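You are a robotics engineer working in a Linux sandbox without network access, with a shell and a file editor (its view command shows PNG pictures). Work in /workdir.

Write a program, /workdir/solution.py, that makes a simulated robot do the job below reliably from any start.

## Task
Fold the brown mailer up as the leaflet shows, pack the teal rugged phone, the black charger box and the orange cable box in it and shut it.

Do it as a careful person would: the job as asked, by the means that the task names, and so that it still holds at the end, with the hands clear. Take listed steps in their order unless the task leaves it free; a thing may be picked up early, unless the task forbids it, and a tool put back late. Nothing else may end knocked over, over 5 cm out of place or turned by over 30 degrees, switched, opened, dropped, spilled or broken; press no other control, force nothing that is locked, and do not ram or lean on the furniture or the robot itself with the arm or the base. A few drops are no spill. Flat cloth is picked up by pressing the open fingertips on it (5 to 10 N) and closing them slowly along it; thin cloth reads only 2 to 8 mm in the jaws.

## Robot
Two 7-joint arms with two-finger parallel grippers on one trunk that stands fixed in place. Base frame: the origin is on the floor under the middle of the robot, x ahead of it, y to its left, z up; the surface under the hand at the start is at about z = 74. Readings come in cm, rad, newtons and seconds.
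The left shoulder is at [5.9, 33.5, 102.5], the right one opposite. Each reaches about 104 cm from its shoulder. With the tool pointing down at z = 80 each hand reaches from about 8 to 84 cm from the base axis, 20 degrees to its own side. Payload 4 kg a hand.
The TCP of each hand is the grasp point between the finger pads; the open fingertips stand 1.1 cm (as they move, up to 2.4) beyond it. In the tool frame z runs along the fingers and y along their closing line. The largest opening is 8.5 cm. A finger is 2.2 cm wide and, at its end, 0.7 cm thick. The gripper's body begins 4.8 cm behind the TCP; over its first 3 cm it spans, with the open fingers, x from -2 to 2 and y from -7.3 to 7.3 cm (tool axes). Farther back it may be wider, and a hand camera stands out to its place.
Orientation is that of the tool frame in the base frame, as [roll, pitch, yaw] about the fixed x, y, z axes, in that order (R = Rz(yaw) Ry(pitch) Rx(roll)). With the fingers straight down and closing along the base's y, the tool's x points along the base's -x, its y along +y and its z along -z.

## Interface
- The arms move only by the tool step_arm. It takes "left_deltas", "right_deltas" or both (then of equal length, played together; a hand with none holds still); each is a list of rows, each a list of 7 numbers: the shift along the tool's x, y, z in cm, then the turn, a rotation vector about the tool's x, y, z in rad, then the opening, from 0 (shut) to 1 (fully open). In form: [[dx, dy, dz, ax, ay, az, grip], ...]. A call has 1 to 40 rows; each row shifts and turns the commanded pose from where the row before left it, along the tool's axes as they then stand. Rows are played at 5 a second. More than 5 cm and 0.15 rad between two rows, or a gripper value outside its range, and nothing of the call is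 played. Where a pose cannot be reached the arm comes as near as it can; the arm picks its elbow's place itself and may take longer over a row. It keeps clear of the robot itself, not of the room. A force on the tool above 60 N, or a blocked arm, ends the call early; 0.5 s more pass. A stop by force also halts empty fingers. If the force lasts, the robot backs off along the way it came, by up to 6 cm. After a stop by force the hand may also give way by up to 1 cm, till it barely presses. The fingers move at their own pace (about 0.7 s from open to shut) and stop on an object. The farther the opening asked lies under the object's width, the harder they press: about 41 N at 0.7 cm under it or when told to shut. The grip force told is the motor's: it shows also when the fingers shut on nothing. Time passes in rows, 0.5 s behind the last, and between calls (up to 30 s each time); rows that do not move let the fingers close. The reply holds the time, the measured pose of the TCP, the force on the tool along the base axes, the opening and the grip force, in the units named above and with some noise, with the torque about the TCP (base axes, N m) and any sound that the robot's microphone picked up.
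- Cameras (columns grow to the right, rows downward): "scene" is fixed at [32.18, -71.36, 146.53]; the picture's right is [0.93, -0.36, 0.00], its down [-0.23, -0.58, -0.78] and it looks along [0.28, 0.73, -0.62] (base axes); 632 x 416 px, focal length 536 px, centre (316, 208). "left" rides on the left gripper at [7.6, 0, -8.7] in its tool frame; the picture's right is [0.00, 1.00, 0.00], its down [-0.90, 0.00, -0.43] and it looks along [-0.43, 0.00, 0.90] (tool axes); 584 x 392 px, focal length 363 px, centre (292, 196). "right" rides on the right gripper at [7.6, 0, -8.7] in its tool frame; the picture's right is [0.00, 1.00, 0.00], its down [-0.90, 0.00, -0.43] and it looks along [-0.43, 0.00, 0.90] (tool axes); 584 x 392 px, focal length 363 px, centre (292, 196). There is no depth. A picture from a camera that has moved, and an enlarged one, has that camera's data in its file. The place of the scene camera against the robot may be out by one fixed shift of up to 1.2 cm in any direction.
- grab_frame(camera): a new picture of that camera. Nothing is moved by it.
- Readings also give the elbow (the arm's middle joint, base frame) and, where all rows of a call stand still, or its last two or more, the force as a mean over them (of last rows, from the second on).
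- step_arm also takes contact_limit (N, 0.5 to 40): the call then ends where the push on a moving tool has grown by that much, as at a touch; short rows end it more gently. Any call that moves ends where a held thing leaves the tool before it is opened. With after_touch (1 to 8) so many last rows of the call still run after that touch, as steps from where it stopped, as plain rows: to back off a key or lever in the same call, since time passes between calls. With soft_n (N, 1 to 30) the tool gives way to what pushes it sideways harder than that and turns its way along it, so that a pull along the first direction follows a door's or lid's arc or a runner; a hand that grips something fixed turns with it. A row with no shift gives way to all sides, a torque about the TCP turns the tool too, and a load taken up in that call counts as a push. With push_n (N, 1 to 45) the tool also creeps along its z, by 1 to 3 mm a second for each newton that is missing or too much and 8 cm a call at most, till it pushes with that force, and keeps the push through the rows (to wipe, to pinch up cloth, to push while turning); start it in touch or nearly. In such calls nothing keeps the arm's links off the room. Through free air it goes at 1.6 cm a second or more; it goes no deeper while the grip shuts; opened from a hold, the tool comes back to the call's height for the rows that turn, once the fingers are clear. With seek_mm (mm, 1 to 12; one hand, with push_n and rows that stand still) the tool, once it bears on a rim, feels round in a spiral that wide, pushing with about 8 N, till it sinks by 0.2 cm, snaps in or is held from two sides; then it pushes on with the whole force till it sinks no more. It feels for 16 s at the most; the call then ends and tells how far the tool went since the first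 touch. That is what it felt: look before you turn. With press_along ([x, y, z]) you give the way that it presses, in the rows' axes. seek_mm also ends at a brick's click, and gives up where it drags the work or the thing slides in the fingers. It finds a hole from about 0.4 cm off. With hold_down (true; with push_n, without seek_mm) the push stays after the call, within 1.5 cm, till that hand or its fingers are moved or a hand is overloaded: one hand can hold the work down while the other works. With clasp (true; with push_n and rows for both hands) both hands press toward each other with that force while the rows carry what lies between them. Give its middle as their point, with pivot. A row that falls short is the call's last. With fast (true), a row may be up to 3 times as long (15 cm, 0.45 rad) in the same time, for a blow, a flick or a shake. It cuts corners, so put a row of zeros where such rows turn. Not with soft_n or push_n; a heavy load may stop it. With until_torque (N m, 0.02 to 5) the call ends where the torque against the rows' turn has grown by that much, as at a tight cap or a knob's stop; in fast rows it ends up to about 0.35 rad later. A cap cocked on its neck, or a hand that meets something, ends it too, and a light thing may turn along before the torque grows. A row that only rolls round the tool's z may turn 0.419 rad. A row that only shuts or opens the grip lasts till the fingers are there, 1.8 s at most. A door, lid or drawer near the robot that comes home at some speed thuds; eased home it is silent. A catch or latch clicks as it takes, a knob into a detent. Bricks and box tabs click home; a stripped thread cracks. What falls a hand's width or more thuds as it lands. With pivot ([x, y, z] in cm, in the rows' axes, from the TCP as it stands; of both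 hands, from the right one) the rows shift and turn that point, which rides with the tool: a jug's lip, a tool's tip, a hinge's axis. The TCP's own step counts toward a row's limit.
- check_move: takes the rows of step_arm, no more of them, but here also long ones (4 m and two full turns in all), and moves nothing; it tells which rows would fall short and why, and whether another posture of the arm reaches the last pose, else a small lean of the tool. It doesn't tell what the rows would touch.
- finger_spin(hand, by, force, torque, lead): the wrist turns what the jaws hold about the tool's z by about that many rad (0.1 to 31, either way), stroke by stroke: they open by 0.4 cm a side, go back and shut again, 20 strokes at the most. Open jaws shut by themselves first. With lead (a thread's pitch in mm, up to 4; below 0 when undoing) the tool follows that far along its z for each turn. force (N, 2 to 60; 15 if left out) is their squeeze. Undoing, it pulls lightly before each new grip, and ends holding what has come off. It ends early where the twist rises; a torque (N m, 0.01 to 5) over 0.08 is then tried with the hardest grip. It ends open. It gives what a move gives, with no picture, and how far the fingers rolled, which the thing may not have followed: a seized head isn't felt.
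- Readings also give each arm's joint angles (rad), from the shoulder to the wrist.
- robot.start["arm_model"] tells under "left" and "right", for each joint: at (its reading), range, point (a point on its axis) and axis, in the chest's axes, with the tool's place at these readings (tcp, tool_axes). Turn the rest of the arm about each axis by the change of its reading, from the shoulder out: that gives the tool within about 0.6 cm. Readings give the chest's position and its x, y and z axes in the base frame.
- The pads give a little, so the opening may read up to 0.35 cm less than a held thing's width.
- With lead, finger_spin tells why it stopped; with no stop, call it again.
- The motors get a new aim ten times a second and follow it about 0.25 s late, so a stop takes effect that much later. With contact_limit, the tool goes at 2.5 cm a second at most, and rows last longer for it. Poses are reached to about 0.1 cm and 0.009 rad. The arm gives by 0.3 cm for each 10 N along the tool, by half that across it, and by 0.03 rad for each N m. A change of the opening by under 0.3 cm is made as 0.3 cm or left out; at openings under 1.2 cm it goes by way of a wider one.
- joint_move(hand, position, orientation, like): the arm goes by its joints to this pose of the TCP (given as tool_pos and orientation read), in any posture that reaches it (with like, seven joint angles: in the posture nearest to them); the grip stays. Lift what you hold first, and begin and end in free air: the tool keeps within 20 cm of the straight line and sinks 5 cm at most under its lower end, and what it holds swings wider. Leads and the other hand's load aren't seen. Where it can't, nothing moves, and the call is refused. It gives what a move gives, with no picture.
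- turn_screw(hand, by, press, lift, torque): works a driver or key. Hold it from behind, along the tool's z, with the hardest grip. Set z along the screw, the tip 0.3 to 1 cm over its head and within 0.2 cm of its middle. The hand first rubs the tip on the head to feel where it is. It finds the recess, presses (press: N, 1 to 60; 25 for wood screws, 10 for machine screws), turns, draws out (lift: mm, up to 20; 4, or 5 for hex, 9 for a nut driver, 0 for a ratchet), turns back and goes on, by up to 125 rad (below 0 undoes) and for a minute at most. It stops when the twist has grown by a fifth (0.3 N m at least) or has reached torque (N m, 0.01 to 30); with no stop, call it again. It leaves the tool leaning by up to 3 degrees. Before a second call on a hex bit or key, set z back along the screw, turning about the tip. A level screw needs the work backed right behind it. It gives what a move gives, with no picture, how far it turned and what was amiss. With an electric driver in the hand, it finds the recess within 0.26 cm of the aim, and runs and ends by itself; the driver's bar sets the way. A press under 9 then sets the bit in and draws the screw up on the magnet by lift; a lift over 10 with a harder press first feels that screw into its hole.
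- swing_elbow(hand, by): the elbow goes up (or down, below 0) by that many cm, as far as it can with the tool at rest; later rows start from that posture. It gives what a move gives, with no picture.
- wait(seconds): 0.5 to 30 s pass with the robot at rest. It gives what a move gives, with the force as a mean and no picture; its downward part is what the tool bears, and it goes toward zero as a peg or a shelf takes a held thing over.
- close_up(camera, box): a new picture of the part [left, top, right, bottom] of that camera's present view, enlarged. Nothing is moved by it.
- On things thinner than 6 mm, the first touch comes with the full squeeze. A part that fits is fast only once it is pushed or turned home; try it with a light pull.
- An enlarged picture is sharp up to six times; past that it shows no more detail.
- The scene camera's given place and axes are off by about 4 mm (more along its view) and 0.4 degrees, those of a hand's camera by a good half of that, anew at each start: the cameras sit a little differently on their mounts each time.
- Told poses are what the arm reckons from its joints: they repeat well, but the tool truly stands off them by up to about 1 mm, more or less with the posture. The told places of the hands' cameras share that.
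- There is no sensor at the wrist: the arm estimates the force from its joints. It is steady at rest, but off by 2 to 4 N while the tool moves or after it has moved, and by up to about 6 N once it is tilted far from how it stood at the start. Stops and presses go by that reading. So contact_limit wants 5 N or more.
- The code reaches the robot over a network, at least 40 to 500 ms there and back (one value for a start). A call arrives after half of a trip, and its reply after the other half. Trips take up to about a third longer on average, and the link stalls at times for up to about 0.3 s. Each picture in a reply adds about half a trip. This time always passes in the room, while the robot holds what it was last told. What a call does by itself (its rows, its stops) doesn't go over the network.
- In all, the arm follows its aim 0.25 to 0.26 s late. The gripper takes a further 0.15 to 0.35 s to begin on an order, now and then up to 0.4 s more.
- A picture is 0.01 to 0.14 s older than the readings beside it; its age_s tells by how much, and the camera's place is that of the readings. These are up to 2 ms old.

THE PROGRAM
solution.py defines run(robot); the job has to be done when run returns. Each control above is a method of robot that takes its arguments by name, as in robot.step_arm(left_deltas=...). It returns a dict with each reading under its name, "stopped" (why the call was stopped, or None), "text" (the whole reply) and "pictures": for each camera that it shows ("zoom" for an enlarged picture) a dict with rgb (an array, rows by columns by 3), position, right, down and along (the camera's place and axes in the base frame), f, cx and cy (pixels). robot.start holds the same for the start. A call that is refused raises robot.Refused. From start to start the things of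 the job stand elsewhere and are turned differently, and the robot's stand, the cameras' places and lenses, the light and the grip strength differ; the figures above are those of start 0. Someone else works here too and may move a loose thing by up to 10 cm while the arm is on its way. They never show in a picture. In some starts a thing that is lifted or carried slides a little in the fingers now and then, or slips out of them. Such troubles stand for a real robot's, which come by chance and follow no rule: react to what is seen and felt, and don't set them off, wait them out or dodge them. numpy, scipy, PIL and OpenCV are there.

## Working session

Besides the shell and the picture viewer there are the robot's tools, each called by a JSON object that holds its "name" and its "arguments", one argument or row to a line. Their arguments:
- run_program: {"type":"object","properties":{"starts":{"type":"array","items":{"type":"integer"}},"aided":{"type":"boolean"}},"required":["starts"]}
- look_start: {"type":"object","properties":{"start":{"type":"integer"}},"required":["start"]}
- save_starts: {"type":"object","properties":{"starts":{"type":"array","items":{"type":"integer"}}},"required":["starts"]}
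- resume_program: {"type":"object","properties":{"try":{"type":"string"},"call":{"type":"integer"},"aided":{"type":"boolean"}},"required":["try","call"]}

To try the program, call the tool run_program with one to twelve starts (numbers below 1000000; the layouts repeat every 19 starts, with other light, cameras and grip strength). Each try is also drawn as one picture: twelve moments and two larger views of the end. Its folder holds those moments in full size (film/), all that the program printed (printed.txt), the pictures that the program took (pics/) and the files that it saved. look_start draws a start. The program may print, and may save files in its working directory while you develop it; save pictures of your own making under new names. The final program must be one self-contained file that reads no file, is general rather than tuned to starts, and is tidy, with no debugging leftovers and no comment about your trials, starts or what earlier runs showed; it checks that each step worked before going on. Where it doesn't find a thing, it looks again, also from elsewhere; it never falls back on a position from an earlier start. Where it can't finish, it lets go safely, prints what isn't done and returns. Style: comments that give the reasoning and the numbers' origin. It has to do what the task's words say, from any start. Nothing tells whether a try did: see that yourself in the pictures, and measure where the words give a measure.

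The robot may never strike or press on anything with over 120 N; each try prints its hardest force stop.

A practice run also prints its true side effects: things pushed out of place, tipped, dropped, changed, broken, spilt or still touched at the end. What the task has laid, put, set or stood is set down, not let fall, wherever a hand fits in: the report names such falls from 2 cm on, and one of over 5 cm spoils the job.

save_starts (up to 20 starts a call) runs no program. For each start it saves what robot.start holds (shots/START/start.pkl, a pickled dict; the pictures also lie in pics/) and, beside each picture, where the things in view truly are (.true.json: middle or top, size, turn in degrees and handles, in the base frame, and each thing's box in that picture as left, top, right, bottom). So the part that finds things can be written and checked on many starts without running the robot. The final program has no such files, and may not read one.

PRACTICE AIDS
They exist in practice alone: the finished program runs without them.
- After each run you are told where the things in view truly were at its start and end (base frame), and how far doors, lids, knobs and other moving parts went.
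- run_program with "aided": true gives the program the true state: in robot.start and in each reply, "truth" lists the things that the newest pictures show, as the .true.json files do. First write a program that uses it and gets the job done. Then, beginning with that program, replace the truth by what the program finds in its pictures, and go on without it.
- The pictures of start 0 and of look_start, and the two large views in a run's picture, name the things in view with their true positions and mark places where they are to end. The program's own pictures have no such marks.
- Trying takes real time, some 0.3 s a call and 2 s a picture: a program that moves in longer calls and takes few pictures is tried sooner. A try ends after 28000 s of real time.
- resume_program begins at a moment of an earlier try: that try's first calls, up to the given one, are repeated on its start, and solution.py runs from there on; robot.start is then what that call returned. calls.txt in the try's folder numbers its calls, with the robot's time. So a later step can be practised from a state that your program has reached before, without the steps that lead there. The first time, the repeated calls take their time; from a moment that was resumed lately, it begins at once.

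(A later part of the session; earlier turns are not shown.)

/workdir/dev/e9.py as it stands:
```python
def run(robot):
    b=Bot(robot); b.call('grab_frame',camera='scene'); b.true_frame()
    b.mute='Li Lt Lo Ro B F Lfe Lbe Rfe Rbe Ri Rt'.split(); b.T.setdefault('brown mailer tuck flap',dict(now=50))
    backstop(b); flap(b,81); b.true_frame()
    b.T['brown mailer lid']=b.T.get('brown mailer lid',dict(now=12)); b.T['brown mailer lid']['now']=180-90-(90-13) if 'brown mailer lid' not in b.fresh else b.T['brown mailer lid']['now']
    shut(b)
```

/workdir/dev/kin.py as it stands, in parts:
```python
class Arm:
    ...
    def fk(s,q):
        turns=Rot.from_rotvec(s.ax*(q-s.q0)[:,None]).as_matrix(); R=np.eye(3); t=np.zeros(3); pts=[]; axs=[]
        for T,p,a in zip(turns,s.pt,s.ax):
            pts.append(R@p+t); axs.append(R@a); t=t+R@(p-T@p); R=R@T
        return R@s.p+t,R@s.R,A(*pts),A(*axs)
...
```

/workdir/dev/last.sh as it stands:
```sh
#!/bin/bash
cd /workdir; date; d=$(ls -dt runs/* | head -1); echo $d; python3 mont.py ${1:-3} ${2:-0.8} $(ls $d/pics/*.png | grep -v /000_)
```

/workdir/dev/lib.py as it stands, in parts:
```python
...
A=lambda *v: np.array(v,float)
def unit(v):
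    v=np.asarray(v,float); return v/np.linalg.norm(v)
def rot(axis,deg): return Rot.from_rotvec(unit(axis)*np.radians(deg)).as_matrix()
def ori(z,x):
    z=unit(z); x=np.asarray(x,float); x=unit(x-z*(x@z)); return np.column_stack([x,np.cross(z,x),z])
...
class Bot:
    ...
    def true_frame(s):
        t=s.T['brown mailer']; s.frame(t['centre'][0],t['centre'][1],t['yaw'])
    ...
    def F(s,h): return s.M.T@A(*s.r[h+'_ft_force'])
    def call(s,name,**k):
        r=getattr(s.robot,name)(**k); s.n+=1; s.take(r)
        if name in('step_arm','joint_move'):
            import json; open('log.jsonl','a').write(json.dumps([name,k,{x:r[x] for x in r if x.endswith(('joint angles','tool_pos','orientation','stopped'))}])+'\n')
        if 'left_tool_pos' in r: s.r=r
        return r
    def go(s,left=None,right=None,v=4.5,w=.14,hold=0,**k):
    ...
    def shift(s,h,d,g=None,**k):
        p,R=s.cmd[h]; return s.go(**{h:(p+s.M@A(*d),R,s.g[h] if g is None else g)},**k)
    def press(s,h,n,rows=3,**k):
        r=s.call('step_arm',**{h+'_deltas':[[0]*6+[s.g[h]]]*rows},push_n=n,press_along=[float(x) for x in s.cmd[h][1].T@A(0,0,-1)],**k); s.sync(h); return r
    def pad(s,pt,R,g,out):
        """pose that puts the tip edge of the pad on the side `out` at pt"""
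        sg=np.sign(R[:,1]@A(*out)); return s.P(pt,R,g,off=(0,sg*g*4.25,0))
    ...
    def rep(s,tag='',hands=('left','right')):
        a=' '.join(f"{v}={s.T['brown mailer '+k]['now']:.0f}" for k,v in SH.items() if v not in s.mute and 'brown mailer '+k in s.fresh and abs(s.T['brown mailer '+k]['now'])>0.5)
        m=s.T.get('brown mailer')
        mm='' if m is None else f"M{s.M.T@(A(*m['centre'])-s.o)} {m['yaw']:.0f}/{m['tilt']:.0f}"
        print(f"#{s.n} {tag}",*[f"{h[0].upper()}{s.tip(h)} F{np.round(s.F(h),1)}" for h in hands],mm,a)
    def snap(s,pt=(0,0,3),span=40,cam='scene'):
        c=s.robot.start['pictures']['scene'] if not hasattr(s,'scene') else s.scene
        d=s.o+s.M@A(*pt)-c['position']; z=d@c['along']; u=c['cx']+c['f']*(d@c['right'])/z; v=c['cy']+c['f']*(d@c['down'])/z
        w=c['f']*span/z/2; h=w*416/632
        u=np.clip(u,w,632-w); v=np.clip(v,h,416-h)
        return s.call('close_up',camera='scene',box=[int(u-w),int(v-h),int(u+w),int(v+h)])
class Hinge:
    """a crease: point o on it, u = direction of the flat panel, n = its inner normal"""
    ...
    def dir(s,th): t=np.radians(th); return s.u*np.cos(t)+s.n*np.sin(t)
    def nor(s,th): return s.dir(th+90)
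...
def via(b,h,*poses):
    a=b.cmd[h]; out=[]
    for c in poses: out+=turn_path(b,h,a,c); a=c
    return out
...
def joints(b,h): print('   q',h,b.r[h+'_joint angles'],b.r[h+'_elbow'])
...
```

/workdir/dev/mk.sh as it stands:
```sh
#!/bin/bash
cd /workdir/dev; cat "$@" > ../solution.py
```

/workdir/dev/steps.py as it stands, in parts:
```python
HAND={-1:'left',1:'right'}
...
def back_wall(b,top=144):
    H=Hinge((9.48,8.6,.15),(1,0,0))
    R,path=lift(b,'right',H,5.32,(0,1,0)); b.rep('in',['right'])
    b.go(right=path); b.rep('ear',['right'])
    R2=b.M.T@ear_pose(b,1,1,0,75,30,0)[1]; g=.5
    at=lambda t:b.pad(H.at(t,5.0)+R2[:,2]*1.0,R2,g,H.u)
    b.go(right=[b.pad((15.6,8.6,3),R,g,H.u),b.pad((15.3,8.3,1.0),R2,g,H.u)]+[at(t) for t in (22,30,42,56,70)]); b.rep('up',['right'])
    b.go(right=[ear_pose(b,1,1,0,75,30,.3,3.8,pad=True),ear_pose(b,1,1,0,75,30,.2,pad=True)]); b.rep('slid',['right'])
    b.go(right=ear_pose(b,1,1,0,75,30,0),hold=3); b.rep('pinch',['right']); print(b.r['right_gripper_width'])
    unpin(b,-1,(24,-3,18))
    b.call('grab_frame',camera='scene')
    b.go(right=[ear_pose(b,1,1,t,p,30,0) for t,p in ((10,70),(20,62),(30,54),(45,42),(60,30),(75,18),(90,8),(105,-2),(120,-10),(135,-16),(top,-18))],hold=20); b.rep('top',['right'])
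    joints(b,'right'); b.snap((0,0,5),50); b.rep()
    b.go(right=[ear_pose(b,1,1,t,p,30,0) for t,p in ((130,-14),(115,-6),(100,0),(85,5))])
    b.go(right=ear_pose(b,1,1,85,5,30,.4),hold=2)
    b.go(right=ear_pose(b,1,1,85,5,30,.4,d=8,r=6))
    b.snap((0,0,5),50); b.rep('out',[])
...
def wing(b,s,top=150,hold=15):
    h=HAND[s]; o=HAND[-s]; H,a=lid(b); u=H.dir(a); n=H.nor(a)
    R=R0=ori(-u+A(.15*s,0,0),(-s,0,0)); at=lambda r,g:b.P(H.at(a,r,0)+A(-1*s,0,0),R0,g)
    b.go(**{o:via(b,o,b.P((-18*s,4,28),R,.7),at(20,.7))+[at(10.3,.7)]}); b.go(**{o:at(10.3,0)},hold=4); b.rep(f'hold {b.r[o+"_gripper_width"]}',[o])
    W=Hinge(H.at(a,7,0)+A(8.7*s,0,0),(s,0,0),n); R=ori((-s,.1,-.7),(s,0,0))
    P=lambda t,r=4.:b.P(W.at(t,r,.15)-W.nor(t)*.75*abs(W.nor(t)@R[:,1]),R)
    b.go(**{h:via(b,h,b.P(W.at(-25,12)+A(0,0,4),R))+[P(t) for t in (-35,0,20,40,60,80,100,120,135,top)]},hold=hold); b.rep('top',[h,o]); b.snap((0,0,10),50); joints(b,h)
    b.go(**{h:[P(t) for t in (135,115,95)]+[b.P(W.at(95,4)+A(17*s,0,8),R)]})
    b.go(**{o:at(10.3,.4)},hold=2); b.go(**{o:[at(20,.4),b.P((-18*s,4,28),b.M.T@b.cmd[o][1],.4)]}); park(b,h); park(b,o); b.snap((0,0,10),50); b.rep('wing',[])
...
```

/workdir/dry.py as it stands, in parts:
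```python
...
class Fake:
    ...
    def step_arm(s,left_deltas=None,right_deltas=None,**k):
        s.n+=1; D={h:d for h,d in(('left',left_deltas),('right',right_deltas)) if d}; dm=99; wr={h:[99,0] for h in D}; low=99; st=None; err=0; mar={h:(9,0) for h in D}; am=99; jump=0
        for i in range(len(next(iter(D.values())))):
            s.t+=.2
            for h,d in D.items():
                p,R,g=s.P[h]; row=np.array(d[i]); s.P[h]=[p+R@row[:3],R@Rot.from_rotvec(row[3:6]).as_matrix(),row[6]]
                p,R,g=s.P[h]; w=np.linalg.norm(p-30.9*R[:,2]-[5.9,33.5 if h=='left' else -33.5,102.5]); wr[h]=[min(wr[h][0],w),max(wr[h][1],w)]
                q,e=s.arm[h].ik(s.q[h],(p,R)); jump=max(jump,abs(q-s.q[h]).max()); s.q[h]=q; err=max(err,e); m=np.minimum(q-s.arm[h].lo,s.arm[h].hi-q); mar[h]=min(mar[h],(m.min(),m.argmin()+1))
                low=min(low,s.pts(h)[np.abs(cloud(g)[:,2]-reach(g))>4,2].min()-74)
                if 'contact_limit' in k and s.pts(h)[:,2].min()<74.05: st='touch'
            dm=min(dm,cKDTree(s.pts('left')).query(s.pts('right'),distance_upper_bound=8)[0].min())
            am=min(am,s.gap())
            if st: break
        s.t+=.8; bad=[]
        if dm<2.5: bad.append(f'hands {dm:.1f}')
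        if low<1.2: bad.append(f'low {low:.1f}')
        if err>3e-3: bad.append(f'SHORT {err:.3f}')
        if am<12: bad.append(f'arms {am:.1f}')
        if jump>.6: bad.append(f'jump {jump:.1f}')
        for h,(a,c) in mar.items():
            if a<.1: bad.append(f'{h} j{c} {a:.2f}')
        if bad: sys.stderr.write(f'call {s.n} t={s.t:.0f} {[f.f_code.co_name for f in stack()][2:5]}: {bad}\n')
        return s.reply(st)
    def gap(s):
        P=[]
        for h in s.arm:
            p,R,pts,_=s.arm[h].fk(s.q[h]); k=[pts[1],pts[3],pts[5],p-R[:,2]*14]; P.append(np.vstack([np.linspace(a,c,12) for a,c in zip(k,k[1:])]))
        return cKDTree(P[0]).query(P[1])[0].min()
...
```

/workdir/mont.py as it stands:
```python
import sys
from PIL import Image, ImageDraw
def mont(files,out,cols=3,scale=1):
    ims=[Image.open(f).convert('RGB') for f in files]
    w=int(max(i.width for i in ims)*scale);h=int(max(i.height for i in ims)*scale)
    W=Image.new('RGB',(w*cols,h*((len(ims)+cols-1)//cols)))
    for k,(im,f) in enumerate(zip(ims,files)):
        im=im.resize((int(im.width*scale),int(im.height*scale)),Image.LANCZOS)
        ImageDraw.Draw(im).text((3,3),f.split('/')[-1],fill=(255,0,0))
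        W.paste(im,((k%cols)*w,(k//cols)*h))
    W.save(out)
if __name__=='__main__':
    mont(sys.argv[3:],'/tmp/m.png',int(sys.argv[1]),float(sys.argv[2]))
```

View /tmp/m.png

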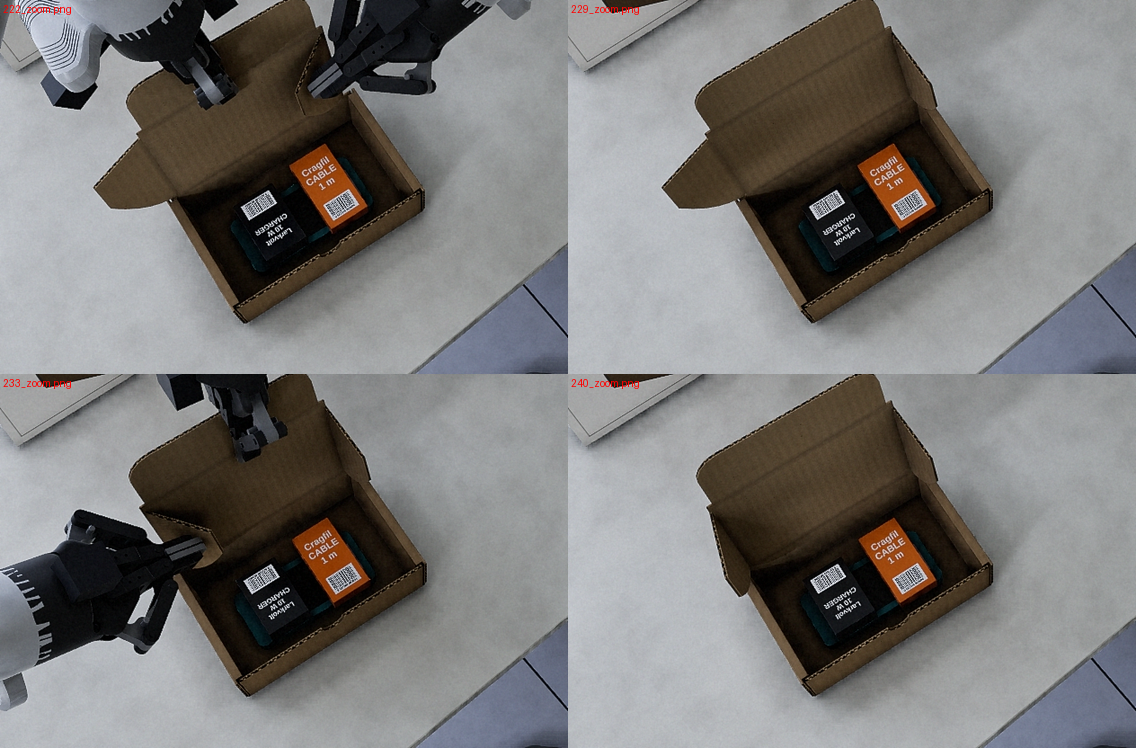

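```bash
cd /workdir && dev/mk.sh lib.py kin.py steps.py e9.py && python3 dry.py 48 0 -90 park; python3 dry.py 43.5 0 -90 park;  python3 dry.py 48 0 -90; tail -3 runs/030_start16/calls.txt; tail -20 runs/030_start16/printed.txt | cut -c1-200
```

```text
time 73 calls 23
time 73 calls 23
time 81 calls 24
224 564.9 s step_arm
225 575.9 s wait
226 576.3 s close_up
#4 hold 0.29 R[ 6.09  7.97 20.45] F[0.1 3.6 0.9] M[0.  0.  0.1] -96/0 F=90 lid=-8 tuck=-1 Lw=72 Rw=87
#5 top R[ 6.05  2.98 17.62] F[-1.9 -0.5  1.4] M[0.03 1.61 0.2 ] -95/0 F=90 lid=8 tuck=86 Lw=72 Rw=87
   q right [-0.707, 1.977, -1.333, 2.34, 0.283, -0.504, 0.281] [34.91, -58.98, 86.42]
#11 flap M[-0.05  1.4   0.1 ] -96/0 Lw=72
#12 lid L[-4.1  -2.4  11.81] F[-1.9 -2.8  2.7] R[ 14.09 -12.16  13.94] F[-0.9  1.5  0.3] M[ 0.8  -6.65  0.1 ] -73/0 F=90 lid=7 tuck=44 Lw=72 Rw=87
#14 guide L[-4.09 -2.38 11.86] F[-1.2 -2.8  3. ] R[ 3.57 -5.97  6.96] F[-2.1 -0.6  0.5] M[ 0.92 -6.84  0.1 ] -72/0 F=90 lid=5 tuck=40 Lw=72 Rw=87
#16 156 L[-4.08 -2.83 11.2 ] F[-1.3 -3.   2.4] R[ 3.6  -5.97  6.98] F[-1.4 -0.1  0.6] M[ 1.05 -7.13  0.1 ] -70/0 F=90 lid=6 tuck=35 Lw=72 Rw=87
#17 160 L[-4.06 -3.13 10.6 ] F[-1.7 -1.9  3.6] R[ 3.6  -5.98  7.01] F[-1.  -1.3  0.2] M[ 1.16 -7.22  0.1 ] -69/0 F=90 lid=7 tuck=32 Lw=72 Rw=87
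#18 164 L[-4.09 -3.37  9.89] F[-1.8 -1.8  2.9] R[ 3.59 -5.96  7.01] F[-0.9 -0.4  0.7] M[ 1.28 -7.41  0.1 ] -68/0 F=90 lid=7 tuck=29 Lw=72 Rw=87
#19 off L[-4.06 -3.37  9.84] F[-1.7 -3.3  1.5] R[ 14.12 -13.12  13.98] F[-0.4  2.3  0.4] M[ 1.29 -7.51  0.1 ] -67/0 F=90 lid=6 tuck=35 Lw=72 Rw=87
#20 170 L[-4.11 -3.73  8.81] F[-1.7 -1.4  2.2] M[ 1.43 -7.89  0.1 ] -65/0 F=90 lid=6 tuck=35 Lw=72 Rw=87
#21 175 L[-4.12 -3.93  8.05] F[ 0.8 -1.1  1.6] M[ 1.54 -7.98  0.1 ] -65/0 F=90 lid=6 tuck=36 Lw=72 Rw=87
#22 178 L[-4.09 -4.01  7.58] F[-1.1 -2.5  3.2] M[ 1.56 -8.18  0.1 ] -64/0 F=90 lid=5 tuck=36 Lw=72 Rw=87
#23 180 L[-4.18 -4.09  7.29] F[ 0.1 -2.6  1.9] M[ 1.56 -8.18  0.1 ] -64/0 F=90 lid=5 tuck=36 Lw=72 Rw=87
#24 181 L[-4.19 -4.11  7.09] F[-0.3 -2.4  2.3] M[ 1.56 -8.18  0.1 ] -63/0 F=90 lid=5 tuck=36 Lw=72 Rw=87
#27 178 L[-4.12 -4.01  7.59] F[-1.  -3.1  1.6] M[ 1.57 -8.28  0.1 ] -63/0 F=90 lid=4 tuck=36 Lw=71 Rw=87
#28 174 L[-4.14 -3.96  8.25] F[-0.9 -3.6  1.5] M[ 1.58 -8.38  0.1 ] -63/0 F=90 lid=3 tuck=36 Lw=71 Rw=87
#31 end M[ 1.58 -8.38  0.1 ] -63/0 F=90 lid=2 tuck=36 Lw=71 Rw=87call 9 joint_move right ['park', 'flap', 'run'] dev 10 sink 1 arms 54 from [-0.49  0.95 -0.15  1.59 -1.08  1.56 -0.6 ]
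```

{"name": "resume_program", "arguments": {
  "try": "029_start16",
  "call": 195,
  "aided": true
}}

```text
start 16: the program ran to its end; ended at 591 s after 31 calls; force stops 1, the hardest at 64 N; side effects: mailer lid is still touched; mailer flap is still touched; picture: runs/031_start16/film.png
truly, at the start (base frame, cm): brown mailer middle [41.4, 8.6, 74.1], turned -98.0 degrees; teal rugged phone middle [56.2, 34.4, 74.8], turned -107.0 degrees; brown mailer inside top [41.8, 8.5, 74.3], turned -98.0 degrees; black charger box middle [65.7, -16.9, 75.3], turned -84.0 degrees; orange cable box middle [37.8, -25.9, 74.9], turned 179.0 degrees; brown mailer left back ear middle [51.9, 19.4, 74.1], turned to 0.0 degrees (shut 90.0, open 0.0); brown mailer left wall top middle [43.6, 24.9, 74.1], turned to 0.0 degrees (shut 90.0, open 0.0); brown mailer left outer wall middle [43.1, 21.4, 74.1], turned to -0.0 degrees (shut 90.0, open 0.0); brown mailer left inner wall middle [44.1, 28.3, 74.1], turned to 0.0 degrees (shut 90.0, open 0.0); brown mailer left lid wing middle [60.7, 17.1, 74.1], turned to 0.0 degrees (shut 90.0, open 0.0); brown mailer back wall middle [50.4, 7.4, 74.1], turned to -0.0 degrees (shut 90.0, open 0.0); brown mailer left front ear middle [34.2, 21.8, 74.1], turned to -0.0 degrees (shut 90.0, open 0.0); brown mailer right back ear middle [48.7, -4.6, 74.1], turned to -0.0 degrees (shut 90.0, open 0.0); brown mailer right inner wall middle [38.8, -11.2, 74.1], turned to 0.0 degrees (shut 90.0, open 0.0); brown mailer right lid wing middle [57.8, -4.8, 74.1], turned to 0.0 degrees (shut 90.0, open 0.0); brown mailer right wall top middle [39.2, -7.8, 74.1], turned to 0.0 degrees (shut 90.0, open 0.0)
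truly, at the end (base frame, cm): brown mailer middle [34.0, -11.3, 76.3], turned -91.0 degrees; teal rugged phone middle [33.8, -11.3, 77.3], turned -3.0 degrees; brown mailer inside top [34.3, -11.3, 76.5], turned -91.0 degrees; black charger box middle [33.9, -8.3, 79.6], turned 88.0 degrees; orange cable box middle [33.9, -14.6, 78.8], turned -92.0 degrees; brown mailer lid middle [39.8, -12.1, 89.0], turned to -10.5 degrees (shut 90.0, open 0.0); brown mailer tuck flap middle [37.8, -12.3, 93.7], turned to 115.5 degrees (shut 90.0, open 0.0); brown mailer left lid wing middle [38.0, -2.3, 89.7], turned to 64.3 degrees (shut 90.0, open 0.0); brown mailer back wall middle [39.5, -11.6, 80.1], turned to 88.4 degrees (shut 90.0, open 0.0); brown mailer left wall top middle [33.5, -2.1, 83.1], turned to 93.8 degrees (shut 90.0, open 0.0); brown mailer right lid wing middle [37.3, -20.9, 88.8], turned to 86.4 degrees (shut 90.0, open 0.0); brown mailer left inner wall middle [33.8, -2.3, 79.9], turned to 85.6 degrees (shut 90.0, open 0.0); brown mailer left outer wall middle [33.8, -1.6, 80.0], turned to 89.6 degrees (shut 90.0, open 0.0); brown mailer right wall top middle [33.0, -21.1, 82.1], turned to 92.5 degrees (shut 90.0, open 0.0); brown mailer front wall middle [27.7, -11.3, 78.8], turned to 89.7 degrees (shut 90.0, open 0.0); brown mailer right inner wall middle [33.4, -20.6, 79.0], turned to 86.8 degrees (shut 90.0, open 0.0)
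truly, parts that move: brown mailer left back ear turns from 90 (shut) to 0 (open) degrees: 0 at the start, 0 to 0 on the way, 0 at the end; brown mailer left wall top turns from 90 (shut) to 0 (open) degrees: 0 at the start, 0 to 96.7 on the way, 93.8 at the end; brown mailer left outer wall turns from 90 (shut) to 0 (open) degrees: -0 at the start, -0 to 89.6 on the way, 89.6 at the end; brown mailer left inner wall turns from 90 (shut) to 0 (open) degrees: 0 at the start, 0 to 88.9 on the way, 85.6 at the end; brown mailer left lid wing turns from 90 (shut) to 0 (open) degrees: 0 at the start, 0 to 71.8 on the way, 64.3 at the end; brown mailer back wall turns from 90 (shut) to 0 (open) degrees: -0 at the start, -0 to 91.2 on the way, 88.4 at the end; brown mailer left front ear turns from 90 (shut) to 0 (open) degrees: -0 at the start, -0 to -0 on the way, -0 at the end; brown mailer right back ear turns from 90 (shut) to 0 (open) degrees: -0 at the start, -0 to -0 on the way, -0 at the end
/0 lid=10 tuck=52 Lw=71 Rw=86
   NOTE 13 ['hardest press of base, trunk or arm so far: 56 N']
#13 touch R[-2.81  3.   19.85] F[-0.5  0.6  0.4] M[0.  0.  0.1] -93/0 lid=13 tuck=59 Lw=71 Rw=86
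   NOTE 14 ['hardest press of base, trunk or arm so far: 56 N']
#14 38 R[-2.87 -2.71 12.47] F[-1.2  6.3 11.9] M[-0.11 -1.81  0.1 ] -91/0 lid=23 tuck=55 Lw=69 Rw=86
   NOTE 15 ['hardest press of base, trunk or arm so far: 56 N']
#15 31 R[-3.03 -1.25 11.45] F[ 6.5 -6.5 34.5] M[-0.11 -1.81  0.4 ] -91/3 lid=24 tuck=76 Lw=69 Rw=86
   NOTE 17 ['hardest press of base, trunk or arm so far: 56 N']
#17 23 R[-3.3  -1.14 10.52] F[ 4.6  0.4 41.5] M[-0.21 -1.81  0.1 ] -91/0 lid=26 tuck=90 Lw=69 Rw=86
   NOTE 19 ['hardest press of base, trunk or arm so far: 56 N', 'stopped in row 1 (right hand): the held thing left the tool; the commanded pose is now the measured one']
#19 off R[-3.31 -1.33 10.62] F[ 0.5 -2.5  5.3] M[-0.21 -1.81  0.1 ] -91/0 lid=24 tuck=92 Lw=68 Rw=86
   NOTE 20 ['hardest press of base, trunk or arm so far: 56 N']
#20 5.9 R[-3.46 -1.45 10.37] F[ 9.5  7.1 54.2] M[-0.21 -1.81  0.1 ] -91/0 lid=25 tuck=93 Lw=67 Rw=86
   NOTE 21 ['hardest press of base, trunk or arm so far: 56 N', 'stopped in row 2 (right hand): the force on the tool passed its limit at 64 N (the readings are from after the stop); the commanded pose is now the me']
#21 5.4 R[-3.52 -1.53 10.59] F[ 0.  -2.6  6.9] M[-0.29 -2.12  0.2 ] -92/0 lid=24 tuck=93 Lw=67 Rw=86
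   NOTE 22 ['hardest press of base, trunk or arm so far: 56 N', 'stopped in row 12 (right hand): the held thing left the tool; the commanded pose is now the measured one']
#22 5.1 R[-3.7  -1.7  10.67] F[ 2.1 -0.8  7.1] M[-0.28 -2.22  0.1 ] -92/0 lid=23 tuck=92 Lw=66 Rw=86
   NOTE 23 ['hardest press of base, trunk or arm so far: 56 N']
#23 up R[-3.5  -2.36 10.58] F[-5.5  4.9 15.5] M[-0.17 -2.51  0.1 ] -92/0 lid=24 tuck=89 Lw=65 Rw=86
   NOTE 25 ['hardest press of base, trunk or arm so far: 56 N']
   NOTE 26 ['hardest press of base, trunk or arm so far: 56 N']
#26 press R[-0.55 -3.41 11.33] F[0.9 1.2 2.8] M[ 2.79 -5.56  0.1 ] -89/0 lid=9 tuck=104 Lw=64 Rw=86
#27 held R[-0.7  -3.21 11.34] F[ 0.7  1.  15.8] M[ 2.71 -5.87  0.2 ] -90/0 lid=7 tuck=107 Lw=64 Rw=86
   NOTE 28 ['hardest press of base, trunk or arm so far: 56 N']
#28 rel R[-0.73 -3.45 13.5 ] F[-1.1  1.6 -4.6] M[ 2.25 -6.59  1.3 ] -90/9 lid=-7 tuck=114 Lw=64 Rw=86
   NOTE 29 ['hardest press of base, trunk or arm so far: 56 N']
#31 end M[20.76 -8.32  2.3 ] -91/7 lid=-10 tuck=116 Lw=64 Rw=86
```

```bash
cd /workdir && head -30 runs/031_start16/printed.txt | cut -c1-260; dev/last.sh 3 0.7
```

```text
#3 stop L[-4.7   7.09  2.88] F[ 0.2 -3.7  1.5] M[0.  0.  0.1] -96/0 lid=-8 Lw=72 Rw=87
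#5 hold 0.29 R[ 6.32  8.05 20.92] F[-0.   3.9  0.5] M[-0.1  -0.01  0.2 ] -96/0 lid=-8 Lw=72 Rw=87
   NOTE 6 ['the right upper arm leant on something, up to 56 N', 'hardest press of base, trunk or arm so far: 56 N']
#6 top L[-4.71  7.04  2.94] F[ 0.2 -4.4  1.8] R[ 6.29 -3.41 15.49] F[-4.5 -2.6 38.2] M[-0.46 -0.45  0.7 ] -92/6 lid=24 tuck=95 Lw=71 Rw=86
   q right [-0.838, 2.133, -1.248, 2.271, 0.503, -0.131, 0.876] [29.28, -60.3, 80.57]
   NOTE 8 ['the right upper arm leant on something, up to 45 N', 'hardest press of base, trunk or arm so far: 56 N']
   NOTE 9 ['hardest press of base, trunk or arm so far: 56 N']
   NOTE 10 ['hardest press of base, trunk or arm so far: 56 N']
#12 flap M[-0.08 -0.21  0.1 ] -93/0 lid=10 tuck=52 Lw=71 Rw=86
   NOTE 13 ['hardest press of base, trunk or arm so far: 56 N']
#13 touch R[-2.81  3.   19.85] F[-0.5  0.6  0.4] M[0.  0.  0.1] -93/0 lid=13 tuck=59 Lw=71 Rw=86
   NOTE 14 ['hardest press of base, trunk or arm so far: 56 N']
#14 38 R[-2.87 -2.71 12.47] F[-1.2  6.3 11.9] M[-0.11 -1.81  0.1 ] -91/0 lid=23 tuck=55 Lw=69 Rw=86
   NOTE 15 ['hardest press of base, trunk or arm so far: 56 N']
#15 31 R[-3.03 -1.25 11.45] F[ 6.5 -6.5 34.5] M[-0.11 -1.81  0.4 ] -91/3 lid=24 tuck=76 Lw=69 Rw=86
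   NOTE 17 ['hardest press of base, trunk or arm so far: 56 N']
#17 23 R[-3.3  -1.14 10.52] F[ 4.6  0.4 41.5] M[-0.21 -1.81  0.1 ] -91/0 lid=26 tuck=90 Lw=69 Rw=86
   NOTE 19 ['hardest press of base, trunk or arm so far: 56 N', 'stopped in row 1 (right hand): the held thing left the tool; the commanded pose is now the measured one']
#19 off R[-3.31 -1.33 10.62] F[ 0.5 -2.5  5.3] M[-0.21 -1.81  0.1 ] -91/0 lid=24 tuck=92 Lw=68 Rw=86
   NOTE 20 ['hardest press of base, trunk or arm so far: 56 N']
#20 5.9 R[-3.46 -1.45 10.37] F[ 9.5  7.1 54.2] M[-0.21 -1.81  0.1 ] -91/0 lid=25 tuck=93 Lw=67 Rw=86
   NOTE 21 ['hardest press of base, trunk or arm so far: 56 N', 'stopped in row 2 (right hand): the force on the tool passed its limit at 64 N (the readings are from after the stop); the commanded pose is now the me']
#21 5.4 R[-3.52 -1.53 10.59] F[ 0.  -2.6  6.9] M[-0.29 -2.12  0.2 ] -92/0 lid=24 tuck=93 Lw=67 Rw=86
   NOTE 22 ['hardest press of base, trunk or arm so far: 56 N', 'stopped in row 12 (right hand): the held thing left the tool; the commanded pose is now the measured one']
#22 5.1 R[-3.7  -1.7  10.67] F[ 2.1 -0.8  7.1] M[-0.28 -2.22  0.1 ] -92/0 lid=23 tuck=92 Lw=66 Rw=86
   NOTE 23 ['hardest press of base, trunk or arm so far: 56 N']
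#23 up R[-3.5  -2.36 10.58] F[-5.5  4.9 15.5] M[-0.17 -2.51  0.1 ] -92/0 lid=24 tuck=89 Lw=65 Rw=86
   NOTE 25 ['hardest press of base, trunk or arm so far: 56 N']
   NOTE 26 ['hardest press of base, trunk or arm so far: 56 N']
#26 press R[-0.55 -3.41 11.33] F[0.9 1.2 2.8] M[ 2.79 -5.56  0.1 ] -89/0 lid=9 tuck=104 Lw=64 Rw=86
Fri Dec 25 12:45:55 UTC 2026
runs/031_start16
```

View /tmp/m.png

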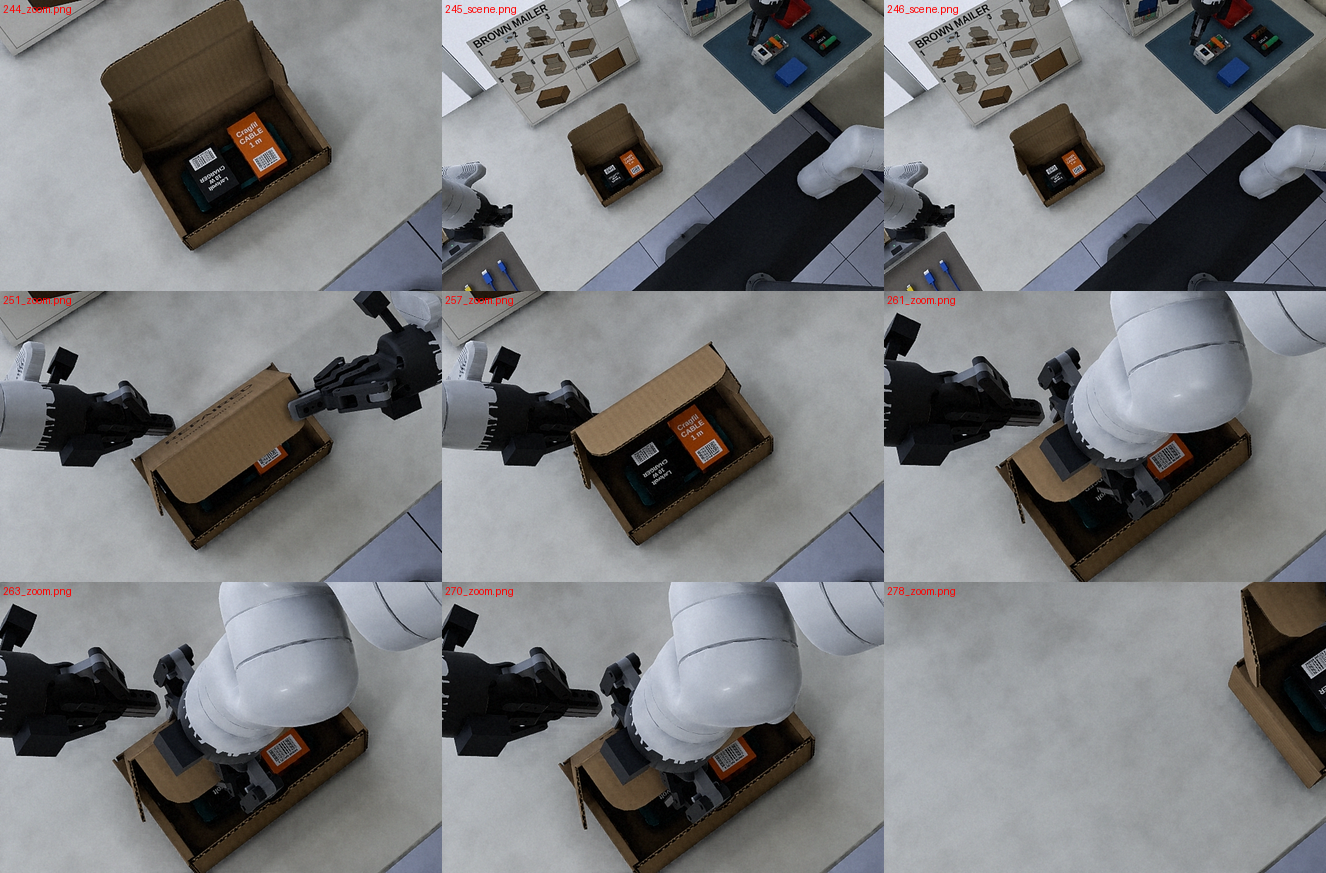

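```bash
cd /workdir && python3 - <<'E'
s=open('dry.py').read()
s=s.replace("am=min(am,s.gap())\n            if st: break","am=min(am,s.gap()); el=min(el,*[s.arm[h].fk(s.q[h])[2][3:6,2].min() for h in D])\n            if st: break").replace("am=99; jump=0","am=99; jump=0; el=999")
s=s.replace("        if jump>.6:","        if el<87: bad.append(f'elbow {el:.0f}')\n        if jump>.6:")
open('dry.py','w').write(s)
E
cat > dev/e10.py <<'E'
def wall_pin(b,s,n=20):
    h=HAND[s]; R=ori((-.55*s,0,-1),(s,0,0)); R=R@rot((0,0,1),0)
    P=lambda z,x=9.45:b.P((x*s,-1,z),R,0,off=(-1.1,0,0))
    b.go(**{h:via(b,h,P(14,18),P(9,10))+[P(7.4)]}); b.shift(h,(0,0,-1.5),v=.25,contact_limit=6); b.press(h,n,hold_down=True); b.rep('pinned',[h])
def lid_grip(b,s,a,r,g,th=0,be=30):
    H=Hinge((0,5.95,6.45),(0,1,0)); F=Hinge(H.at(a,11.44,0),H.dir(a),H.nor(a)); be=np.radians(be)
    R=ori(-(np.cos(be)*F.dir(th)+np.sin(be)*A(s,0,0)),(s,0,0))
    return b.P(F.at(th,r,0)+A(1.5*s,0,0),R,g)
def wing2(b,s,a,top=158,hold=20):
    h=HAND[s]; o=HAND[-s]; H=Hinge((0,5.95,6.45),(0,1,0)); u=H.dir(a); n=H.nor(a)
    at=lambda r,g:lid_grip(b,-s,a,r,g)
    b.go(**{o:via(b,o,b.P((-18*s,4,28),b.M.T@at(0,0)[1],.7),at(8,.7))+[at(-1,.7)]}); b.go(**{o:at(-1,0)},hold=4); b.rep(f'hold {b.r[o+"_gripper_width"]}',[o])
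    W=Hinge(H.at(a,6.5,0)+A(8.7*s,0,0),(s,0,0),n); R=ori((-s,.1,-.7),(s,0,0))
    P=lambda t,r=4.:b.P(W.at(t,r,.15)-W.nor(t)*.75*abs(W.nor(t)@R[:,1]),R)
    b.go(**{h:via(b,h,b.P(W.at(-25,12)+A(0,0,4),R))+[P(t) for t in (-35,0,20,40,60,80,100,120,135,148,top)]},hold=hold); b.rep('top',[h,o])
    b.go(**{h:[P(t) for t in (148,135,115,95)]+[b.P(W.at(95,4)+A(12*s,0,5),R)]}); b.snap((0,0,10),50); b.rep('wing',[])
def fork(b,al,th,r=3.6,g=.85,X=1):
    H=Hinge((X,5.95,6.45),(0,1,0)); a=180-al; F=Hinge(H.at(a,11.44,0),H.dir(a),H.nor(a)); p=F.at(th,r)
    o=H.at(a,0); u=H.dir(a); w=g*8.5; t=(p-o)@u; d=np.linalg.norm(p-o-t*u); q=o+u*(t-np.sqrt(w*w-d*d)); y=unit(q-p)
    return p,y
def fork_pose(b,p,y,g=.85):
    z=np.cross(y,A(1,0,0)); z=z*np.sign(-z[2]); return b.pad(p,ori(z+A(-.2,0,0),(1,0,0)),g,-y)
def shut2(b,al=80,th=45):
    h='right'; g=.85; y0=unit((0,1,.25))
    def at(al,th,r=3.6,y=None):
        p,yy=fork(b,al,th,r); return fork_pose(b,p,y0 if yy[2]<y0[2] else yy) if y is None else fork_pose(b,p,y)
    p=at(al,th,y=y0); b.go(right=via(b,h,(p[0]+b.M@A(0,-2,4),p[1],g))+[p]); b.rep('touch',[h])
    b.go(right=[at(a,t,y=y0) for a,t in ((68,52),(55,58),(45,64))],v=1.5); b.rep('45',[h]); b.snap((0,0,8),40); b.rep('',[])
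    for a,t in ((38,75),(35,90),(32,102),(29,109),(25,109),(21,107)):
        p,y=fork(b,a,t); print(np.round(y,2),end=' ')
        b.go(right=fork_pose(b,p,y),v=1); b.rep(f'{a} {t}',[h])
    b.snap((0,0,8),40); b.rep('',[])
    H=Hinge((1,5.95,6.45),(0,1,0))
    Q=lambda al,r:fork_pose(b,H.at(180-al,r)-y*g*8.5,y)
    for a,r in ((19,5.5),(14,6.5),(8,7.5),(3,8),(0,8),(-1,8)):
        b.go(right=Q(a,r),v=.6); b.rep(f'{a} {b.r.get("heard")}',[h])
    b.call('wait',seconds=6); b.rep('held',[h])
    b.shift(h,(0,0,1),v=.3); b.rep('rel',[h]); b.shift(h,(0,0,5),v=1); b.rep('rel',[h]); b.shift(h,(12,0,5)); b.snap((0,0,5),40); b.rep('',[])
def run(robot):
    b=Bot(robot); b.call('grab_frame',camera='scene'); b.true_frame()
    b.mute='Li Lt Lo Ro B F Lfe Lbe Rfe Rbe Ri Rt'.split(); a=81
    wing2(b,-1,a); b.true_frame(); wall_pin(b,-1)
    G=lambda *x,**k:lid_grip(b,1,*x,**k); h='right'
    b.go(right=G(a,-1,.25),hold=2); b.go(right=G(a,2,.25)); b.go(right=G(a,2,0),hold=3)
    b.go(right=[G(a,2,0,t) for t in (15,30,45,60,75,85)],hold=3); b.rep('bent'); joints(b,h)
    b.go(right=[G(a+3,2,0,60),G(a+8,2,0,42)]); b.go(right=G(a+8,2,.5,42),hold=2); b.go(right=G(a+8,8,.5,42)); b.snap((0,0,10),50); b.rep('flap',[]); b.true_frame()
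    shut2(b,90,42)
    b.shift('left',(0,0,3)); b.shift('left',(-10,0,5)); b.call('wait',seconds=10); b.snap((0,0,5),40); b.rep('end',[])
E
dev/mk.sh lib.py kin.py steps.py e10.py && python3 dry.py 48 0 -90 park; python3 dry.py 42 8 -96 park;  python3 dry.py 42 0 -90 park
```

```text
time 83 calls 36
time 83 calls 36
time 83 calls 36call 12 t=36 ['run', '<module>']: ['right j4 0.03']
call 13 t=38 ['run', '<module>']: ['right j4 0.05']
call 12 t=36 ['run', '<module>']: ['SHORT 0.188', 'right j4 0.00']
call 13 t=38 ['run', '<module>']: ['SHORT 0.167', 'right j4 0.00']
call 16 t=43 ['shut2', 'run', '<module>']: ['jump 0.7']
```

```bash
cd /workdir && sed -i 's/th=0,be=30/th=0,be=18/; s/(15,30,45,60,75,85)/(15,30,45,60,75)/; s/G(a+3,2,0,60),G(a+8,2,0,42)/G(a+3,2,0,55),G(a+8,2,0,36)/; s/\.5,42)/.5,36)/g; s/shut2(b,90,42)/shut2(b,90,36)/' dev/e10.py && dev/mk.sh lib.py kin.py steps.py e10.py && python3 dry.py 48 0 -90 park; python3 dry.py 42 8 -96 park;  python3 dry.py 42 0 -90 park; grep -m1 'M\[' runs/031_start16/printed.txt | cut -c1-100; head -c 600 runs/031_start16/calls.txt | tail -3
```

```text
time 82 calls 36
time 82 calls 36
time 82 calls 36
#3 stop L[-4.7   7.09  2.88] F[ 0.2 -3.7  1.5] M[0.  0.  0.1] -96/0 lid=-8 Lw=72 Rw=87
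31 82.7 s step_arm
32 92.4 s step_arm
3call 13 t=37 ['run', '<module>']: ['jump 0.7']
call 12 t=35 ['run', '<module>']: ['jump 0.6', 'right j7 0.00']
call 13 t=37 ['run', '<module>']: ['right j7 0.03']
call 12 t=35 ['run', '<module>']: ['SHORT 0.014', 'jump 0.7', 'right j4 0.00']
call 13 t=37 ['run', '<module>']: ['jump 0.7', 'right j4 0.03']
call 14 t=39 ['run', '<module>']: ['right j7 0.03']
call 15 t=40 ['run', '<module>']: ['right j7 0.08']
```

{"name": "resume_program", "arguments": {
  "try": "029_start16",
  "call": 195,
  "aided": true
}}

```text
start 16: the program ran to its end; ended at 597 s after 44 calls; force stops 0; side effects: none; picture: runs/032_start16/film.png
truly, at the start (base frame, cm): brown mailer middle [41.4, 8.6, 74.1], turned -98.0 degrees; teal rugged phone middle [56.2, 34.4, 74.8], turned -107.0 degrees; brown mailer inside top [41.8, 8.5, 74.3], turned -98.0 degrees; black charger box middle [65.7, -16.9, 75.3], turned -84.0 degrees; orange cable box middle [37.8, -25.9, 74.9], turned 179.0 degrees; brown mailer left back ear middle [51.9, 19.4, 74.1], turned to 0.0 degrees (shut 90.0, open 0.0); brown mailer left wall top middle [43.6, 24.9, 74.1], turned to 0.0 degrees (shut 90.0, open 0.0); brown mailer left outer wall middle [43.1, 21.4, 74.1], turned to -0.0 degrees (shut 90.0, open 0.0); brown mailer left inner wall middle [44.1, 28.3, 74.1], turned to 0.0 degrees (shut 90.0, open 0.0); brown mailer left lid wing middle [60.7, 17.1, 74.1], turned to 0.0 degrees (shut 90.0, open 0.0); brown mailer back wall middle [50.4, 7.4, 74.1], turned to -0.0 degrees (shut 90.0, open 0.0); brown mailer left front ear middle [34.2, 21.8, 74.1], turned to -0.0 degrees (shut 90.0, open 0.0); brown mailer right back ear middle [48.7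, -4.6, 74.1], turned to -0.0 degrees (shut 90.0, open 0.0); brown mailer right inner wall middle [38.8, -11.2, 74.1], turned to 0.0 degrees (shut 90.0, open 0.0); brown mailer right lid wing middle [57.8, -4.8, 74.1], turned to 0.0 degrees (shut 90.0, open 0.0); brown mailer right wall top middle [39.2, -7.8, 74.1], turned to 0.0 degrees (shut 90.0, open 0.0)
truly, at the end (base frame, cm): brown mailer middle [45.3, 8.1, 74.1], turned -89.0 degrees; teal rugged phone middle [44.9, 8.2, 75.1], turned 1.0 degrees; brown mailer inside top [45.7, 8.1, 74.3], turned -89.0 degrees; black charger box middle [45.1, 11.3, 77.2], turned 91.0 degrees; orange cable box middle [45.5, 5.0, 76.8], turned -88.0 degrees; brown mailer right lid wing middle [45.3, -0.7, 82.6], turned to 88.0 degrees (shut 90.0, open 0.0); brown mailer tuck flap middle [40.0, 8.1, 89.1], turned to 23.1 degrees (shut 90.0, open 0.0); brown mailer right wall top middle [45.4, -1.4, 80.4], turned to 91.9 degrees (shut 90.0, open 0.0); brown mailer left lid wing middle [45.2, 16.8, 82.6], turned to 89.6 degrees (shut 90.0, open 0.0); brown mailer left wall top middle [45.2, 17.6, 80.5], turned to 89.6 degrees (shut 90.0, open 0.0); brown mailer right outer wall middle [45.4, -1.7, 77.3], turned to 89.6 degrees (shut 90.0, open 0.0); brown mailer right inner wall middle [45.4, -1.0, 77.3], turned to 87.5 degrees (shut 90.0, open 0.0); brown mailer left outer wall middle [45.2, 18.0, 77.3], turned to 89.6 degrees (shut 90.0, open 0.0); brown mailer left inner wall middle [45.2, 17.3, 77.4], turned to 89.8 degrees (shut 90.0, open 0.0); brown mailer left front ear middle [41.9, 17.6, 77.2], turned to 89.7 degrees (shut 90.0, open 0.0); brown mailer lid middle [46.9, 8.1, 84.3], turned to 46.8 degrees (shut 90.0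, open 0.0)
truly, parts that move: brown mailer left back ear turns from 90 (shut) to 0 (open) degrees: 0 at the start, 0 to 90 on the way, 89.5 at the end; brown mailer left wall top turns from 90 (shut) to 0 (open) degrees: 0 at the start, 0 to 90.5 on the way, 89.6 at the end; brown mailer left outer wall turns from 90 (shut) to 0 (open) degrees: -0 at the start, -0 to 90.4 on the way, 89.6 at the end; brown mailer left inner wall turns from 90 (shut) to 0 (open) degrees: 0 at the start, 0 to 89.8 on the way, 89.8 at the end; brown mailer left lid wing turns from 90 (shut) to 0 (open) degrees: 0 at the start, 0 to 154.1 on the way, 89.6 at the end; brown mailer back wall turns from 90 (shut) to 0 (open) degrees: -0 at the start, -0 to 91.2 on the way, 91 at the end; brown mailer left front ear turns from 90 (shut) to 0 (open) degrees: -0 at the start, -0 to 90.2 on the way, 89.7 at the end; brown mailer right back ear turns from 90 (shut) to 0 (open) degrees: -0 at the start, -0 to -0 on the way, -0 at the end
1 ] -96/0 lid=-8 Lw=90 Rw=87
#15 bent L[-10.41  -1.04   6.05] F[-1.7 -5.  20. ] R[ 1.66  5.68 18.7 ] F[ 1.8 -3.   1.2] M[0.08 0.21 0.1 ] -95/0 lid=-6 tuck=73 Lw=90 Rw=87
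   q right [1.655, 0.745, 0.679, 2.22, -0.902, -0.646, -1.768] [4.3, -4.2, 133.11]
#19 flap M[0.08 0.21 0.1 ] -96/0 lid=-6 tuck=36 Lw=90 Rw=87
#20 touch R[ 1.1   7.3  21.83] F[-1.9 -1.1  0.3] M[0.  0.  0.1] -96/0 lid=-6 tuck=36 Lw=90 Rw=87
#21 45 R[ 1.08 -2.28 14.73] F[-3.9 -0.9  4.7] M[0.  0.  0.1] -96/0 lid=30 tuck=46 Lw=90 Rw=87
#22  M[0.  0.  0.1] -96/0 lid=30 tuck=45 Lw=90 Rw=87
[ 0.    0.99 -0.14] #23 38 75 R[ 1.18 -3.23 11.89] F[  2.5 -11.2  15.3] M[0.03 0.71 0.1 ] -93/0 lid=53 tuck=18 Lw=90 Rw=88
[ 0.    1.   -0.07] #24 35 90 R[ 1.5  -2.57 10.53] F[ 6.4 -8.6  9.9] M[-0.29  1.78  0.1 ] -88/0 lid=56 tuck=26 Lw=90 Rw=88
[ 0.    1.   -0.02] #25 32 102 R[ 1.45 -2.34  9.82] F[  7.7 -12.3  13.2] M[-0.43  2.17  0.1 ] -87/0 lid=58 tuck=28 Lw=90 Rw=88
[0.   1.   0.02] #26 29 109 R[ 1.49 -2.2   9.27] F[ 11.3 -14.   13.6] M[-0.46  2.47  0.1 ] -86/0 lid=61 tuck=29 Lw=90 Rw=88
[0.   1.   0.09] #27 25 109 R[ 1.58 -2.28  8.62] F[ 10.4 -11.   10.2] M[-0.46  2.47  0.1 ] -86/0 lid=64 tuck=30 Lw=90 Rw=88
[0.   0.99 0.16] #28 21 107 R[ 1.64 -2.33  8.01] F[ 10.4 -11.8   8.5] M[-0.56  2.45  0.1 ] -86/0 lid=67 tuck=31 Lw=90 Rw=88
#29  M[-0.56  2.45  0.1 ] -86/0 lid=67 tuck=31 Lw=90 Rw=88
#30 19 None R[ 1.51 -3.22  7.99] F[ 7.4 -4.5  4.9] M[-0.56  2.45  0.1 ] -86/0 lid=69 tuck=22 Lw=90 Rw=88
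#31 14 None R[ 1.36 -3.98  7.73] F[3.  1.7 1.9] M[-0.36  2.48  0.1 ] -87/0 lid=69 tuck=18 Lw=90 Rw=88
#32 8 None R[ 1.26 -5.16  7.18] F[-1.2  2.   3.5] M[0.12 1.72 0.1 ] -89/0 lid=71 tuck=14 Lw=90 Rw=89
#33 3 None R[ 1.25 -5.68  6.56] F[-0.6  1.6  3. ] M[0.15 1.42 0.1 ] -90/0 lid=74 tuck=10 Lw=90 Rw=89
#34 0 None R[ 1.24 -5.7   6.2 ] F[ 0.4 -0.1  3. ] M[0.15 1.42 0.1 ] -90/0 lid=76 tuck=10 Lw=90 Rw=89
#35 -1 None R[ 1.25 -5.76  6.07] F[-0.9  2.1  3.3] M[0.15 1.42 0.1 ] -90/0 lid=76 tuck=9 Lw=90 Rw=89
#36 held R[ 1.26 -5.76  6.07] F[-0.9  1.9  3.2] M[0.15 1.42 0.1 ] -90/0 lid=76 tuck=9 Lw=90 Rw=89
#37 rel R[ 1.28 -5.75  6.99] F[-1.6 -1.3  1.3] M[0.14 1.52 0.1 ] -90/0 lid=74 tuck=14 Lw=90 Rw=89
   NOTE 38 ['stopped in row 3 (right hand): the held thing left the tool; the commanded pose is now the measured one']
#38 rel R[ 1.16 -5.73  9.55] F[-0.5  1.1  2.6] M[0.14 1.52 0.1 ] -90/0 lid=68 tuck=23 Lw=90 Rw=89
#40  M[0.24 1.53 0.1 ] -89/0 lid=47 tuck=23 Lw=90 Rw=88
#44 end M[0.24 1.53 0.1 ] -89/0 lid=47 tuck=23 Lw=90 Rw=88
```

```bash
cd /workdir && head -8 runs/032_start16/printed.txt | cut -c1-200; ls runs/032_start16/film; python3 mont.py 3 0.7 $(ls runs/032_start16/pics/*zoom.png | tail -6)
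```

```text
#4 hold 0.32 R[ 1.49  7.44 16.8 ] F[-2.8  2.1  2.5] M[0.09 0.11 0.1 ] -96/0 lid=-9 tuck=1 Lw=72 Rw=87
#6 top L[-5.33  4.6  13.13] F[-0.2 -6.5 -0.4] R[ 1.62  7.5  16.78] F[-2.6  2.1  2. ] M[0.19 0.12 0.2 ] -96/0 lid=-9 Lw=154 Rw=87
#8 wing M[0.3  0.03 0.1 ] -96/0 lid=-9 Lw=90 Rw=87
#11 pinned L[-10.41  -1.12   6.1 ] F[-1.9 -5.6 21.7] M[0.1  0.01 0.1 ] -96/0 lid=-8 Lw=90 Rw=87
#15 bent L[-10.41  -1.04   6.05] F[-1.7 -5.  20. ] R[ 1.66  5.68 18.7 ] F[ 1.8 -3.   1.2] M[0.08 0.21 0.1 ] -95/0 lid=-6 tuck=73 Lw=90 Rw=87
   q right [1.655, 0.745, 0.679, 2.22, -0.902, -0.646, -1.768] [4.3, -4.2, 133.11]
#19 flap M[0.08 0.21 0.1 ] -96/0 lid=-6 tuck=36 Lw=90 Rw=87
#20 touch R[ 1.1   7.3  21.83] F[-1.9 -1.1  0.3] M[0.  0.  0.1] -96/0 lid=-6 tuck=36 Lw=90 Rw=87
00_497s.png
01_498s.png
02_498s.png
03_499s.png
04_499s.png
05_527s.png
06_527s.png
07_555s.png
08_555s.png
09_585s.png
10_585s.png
11_597s.png
```

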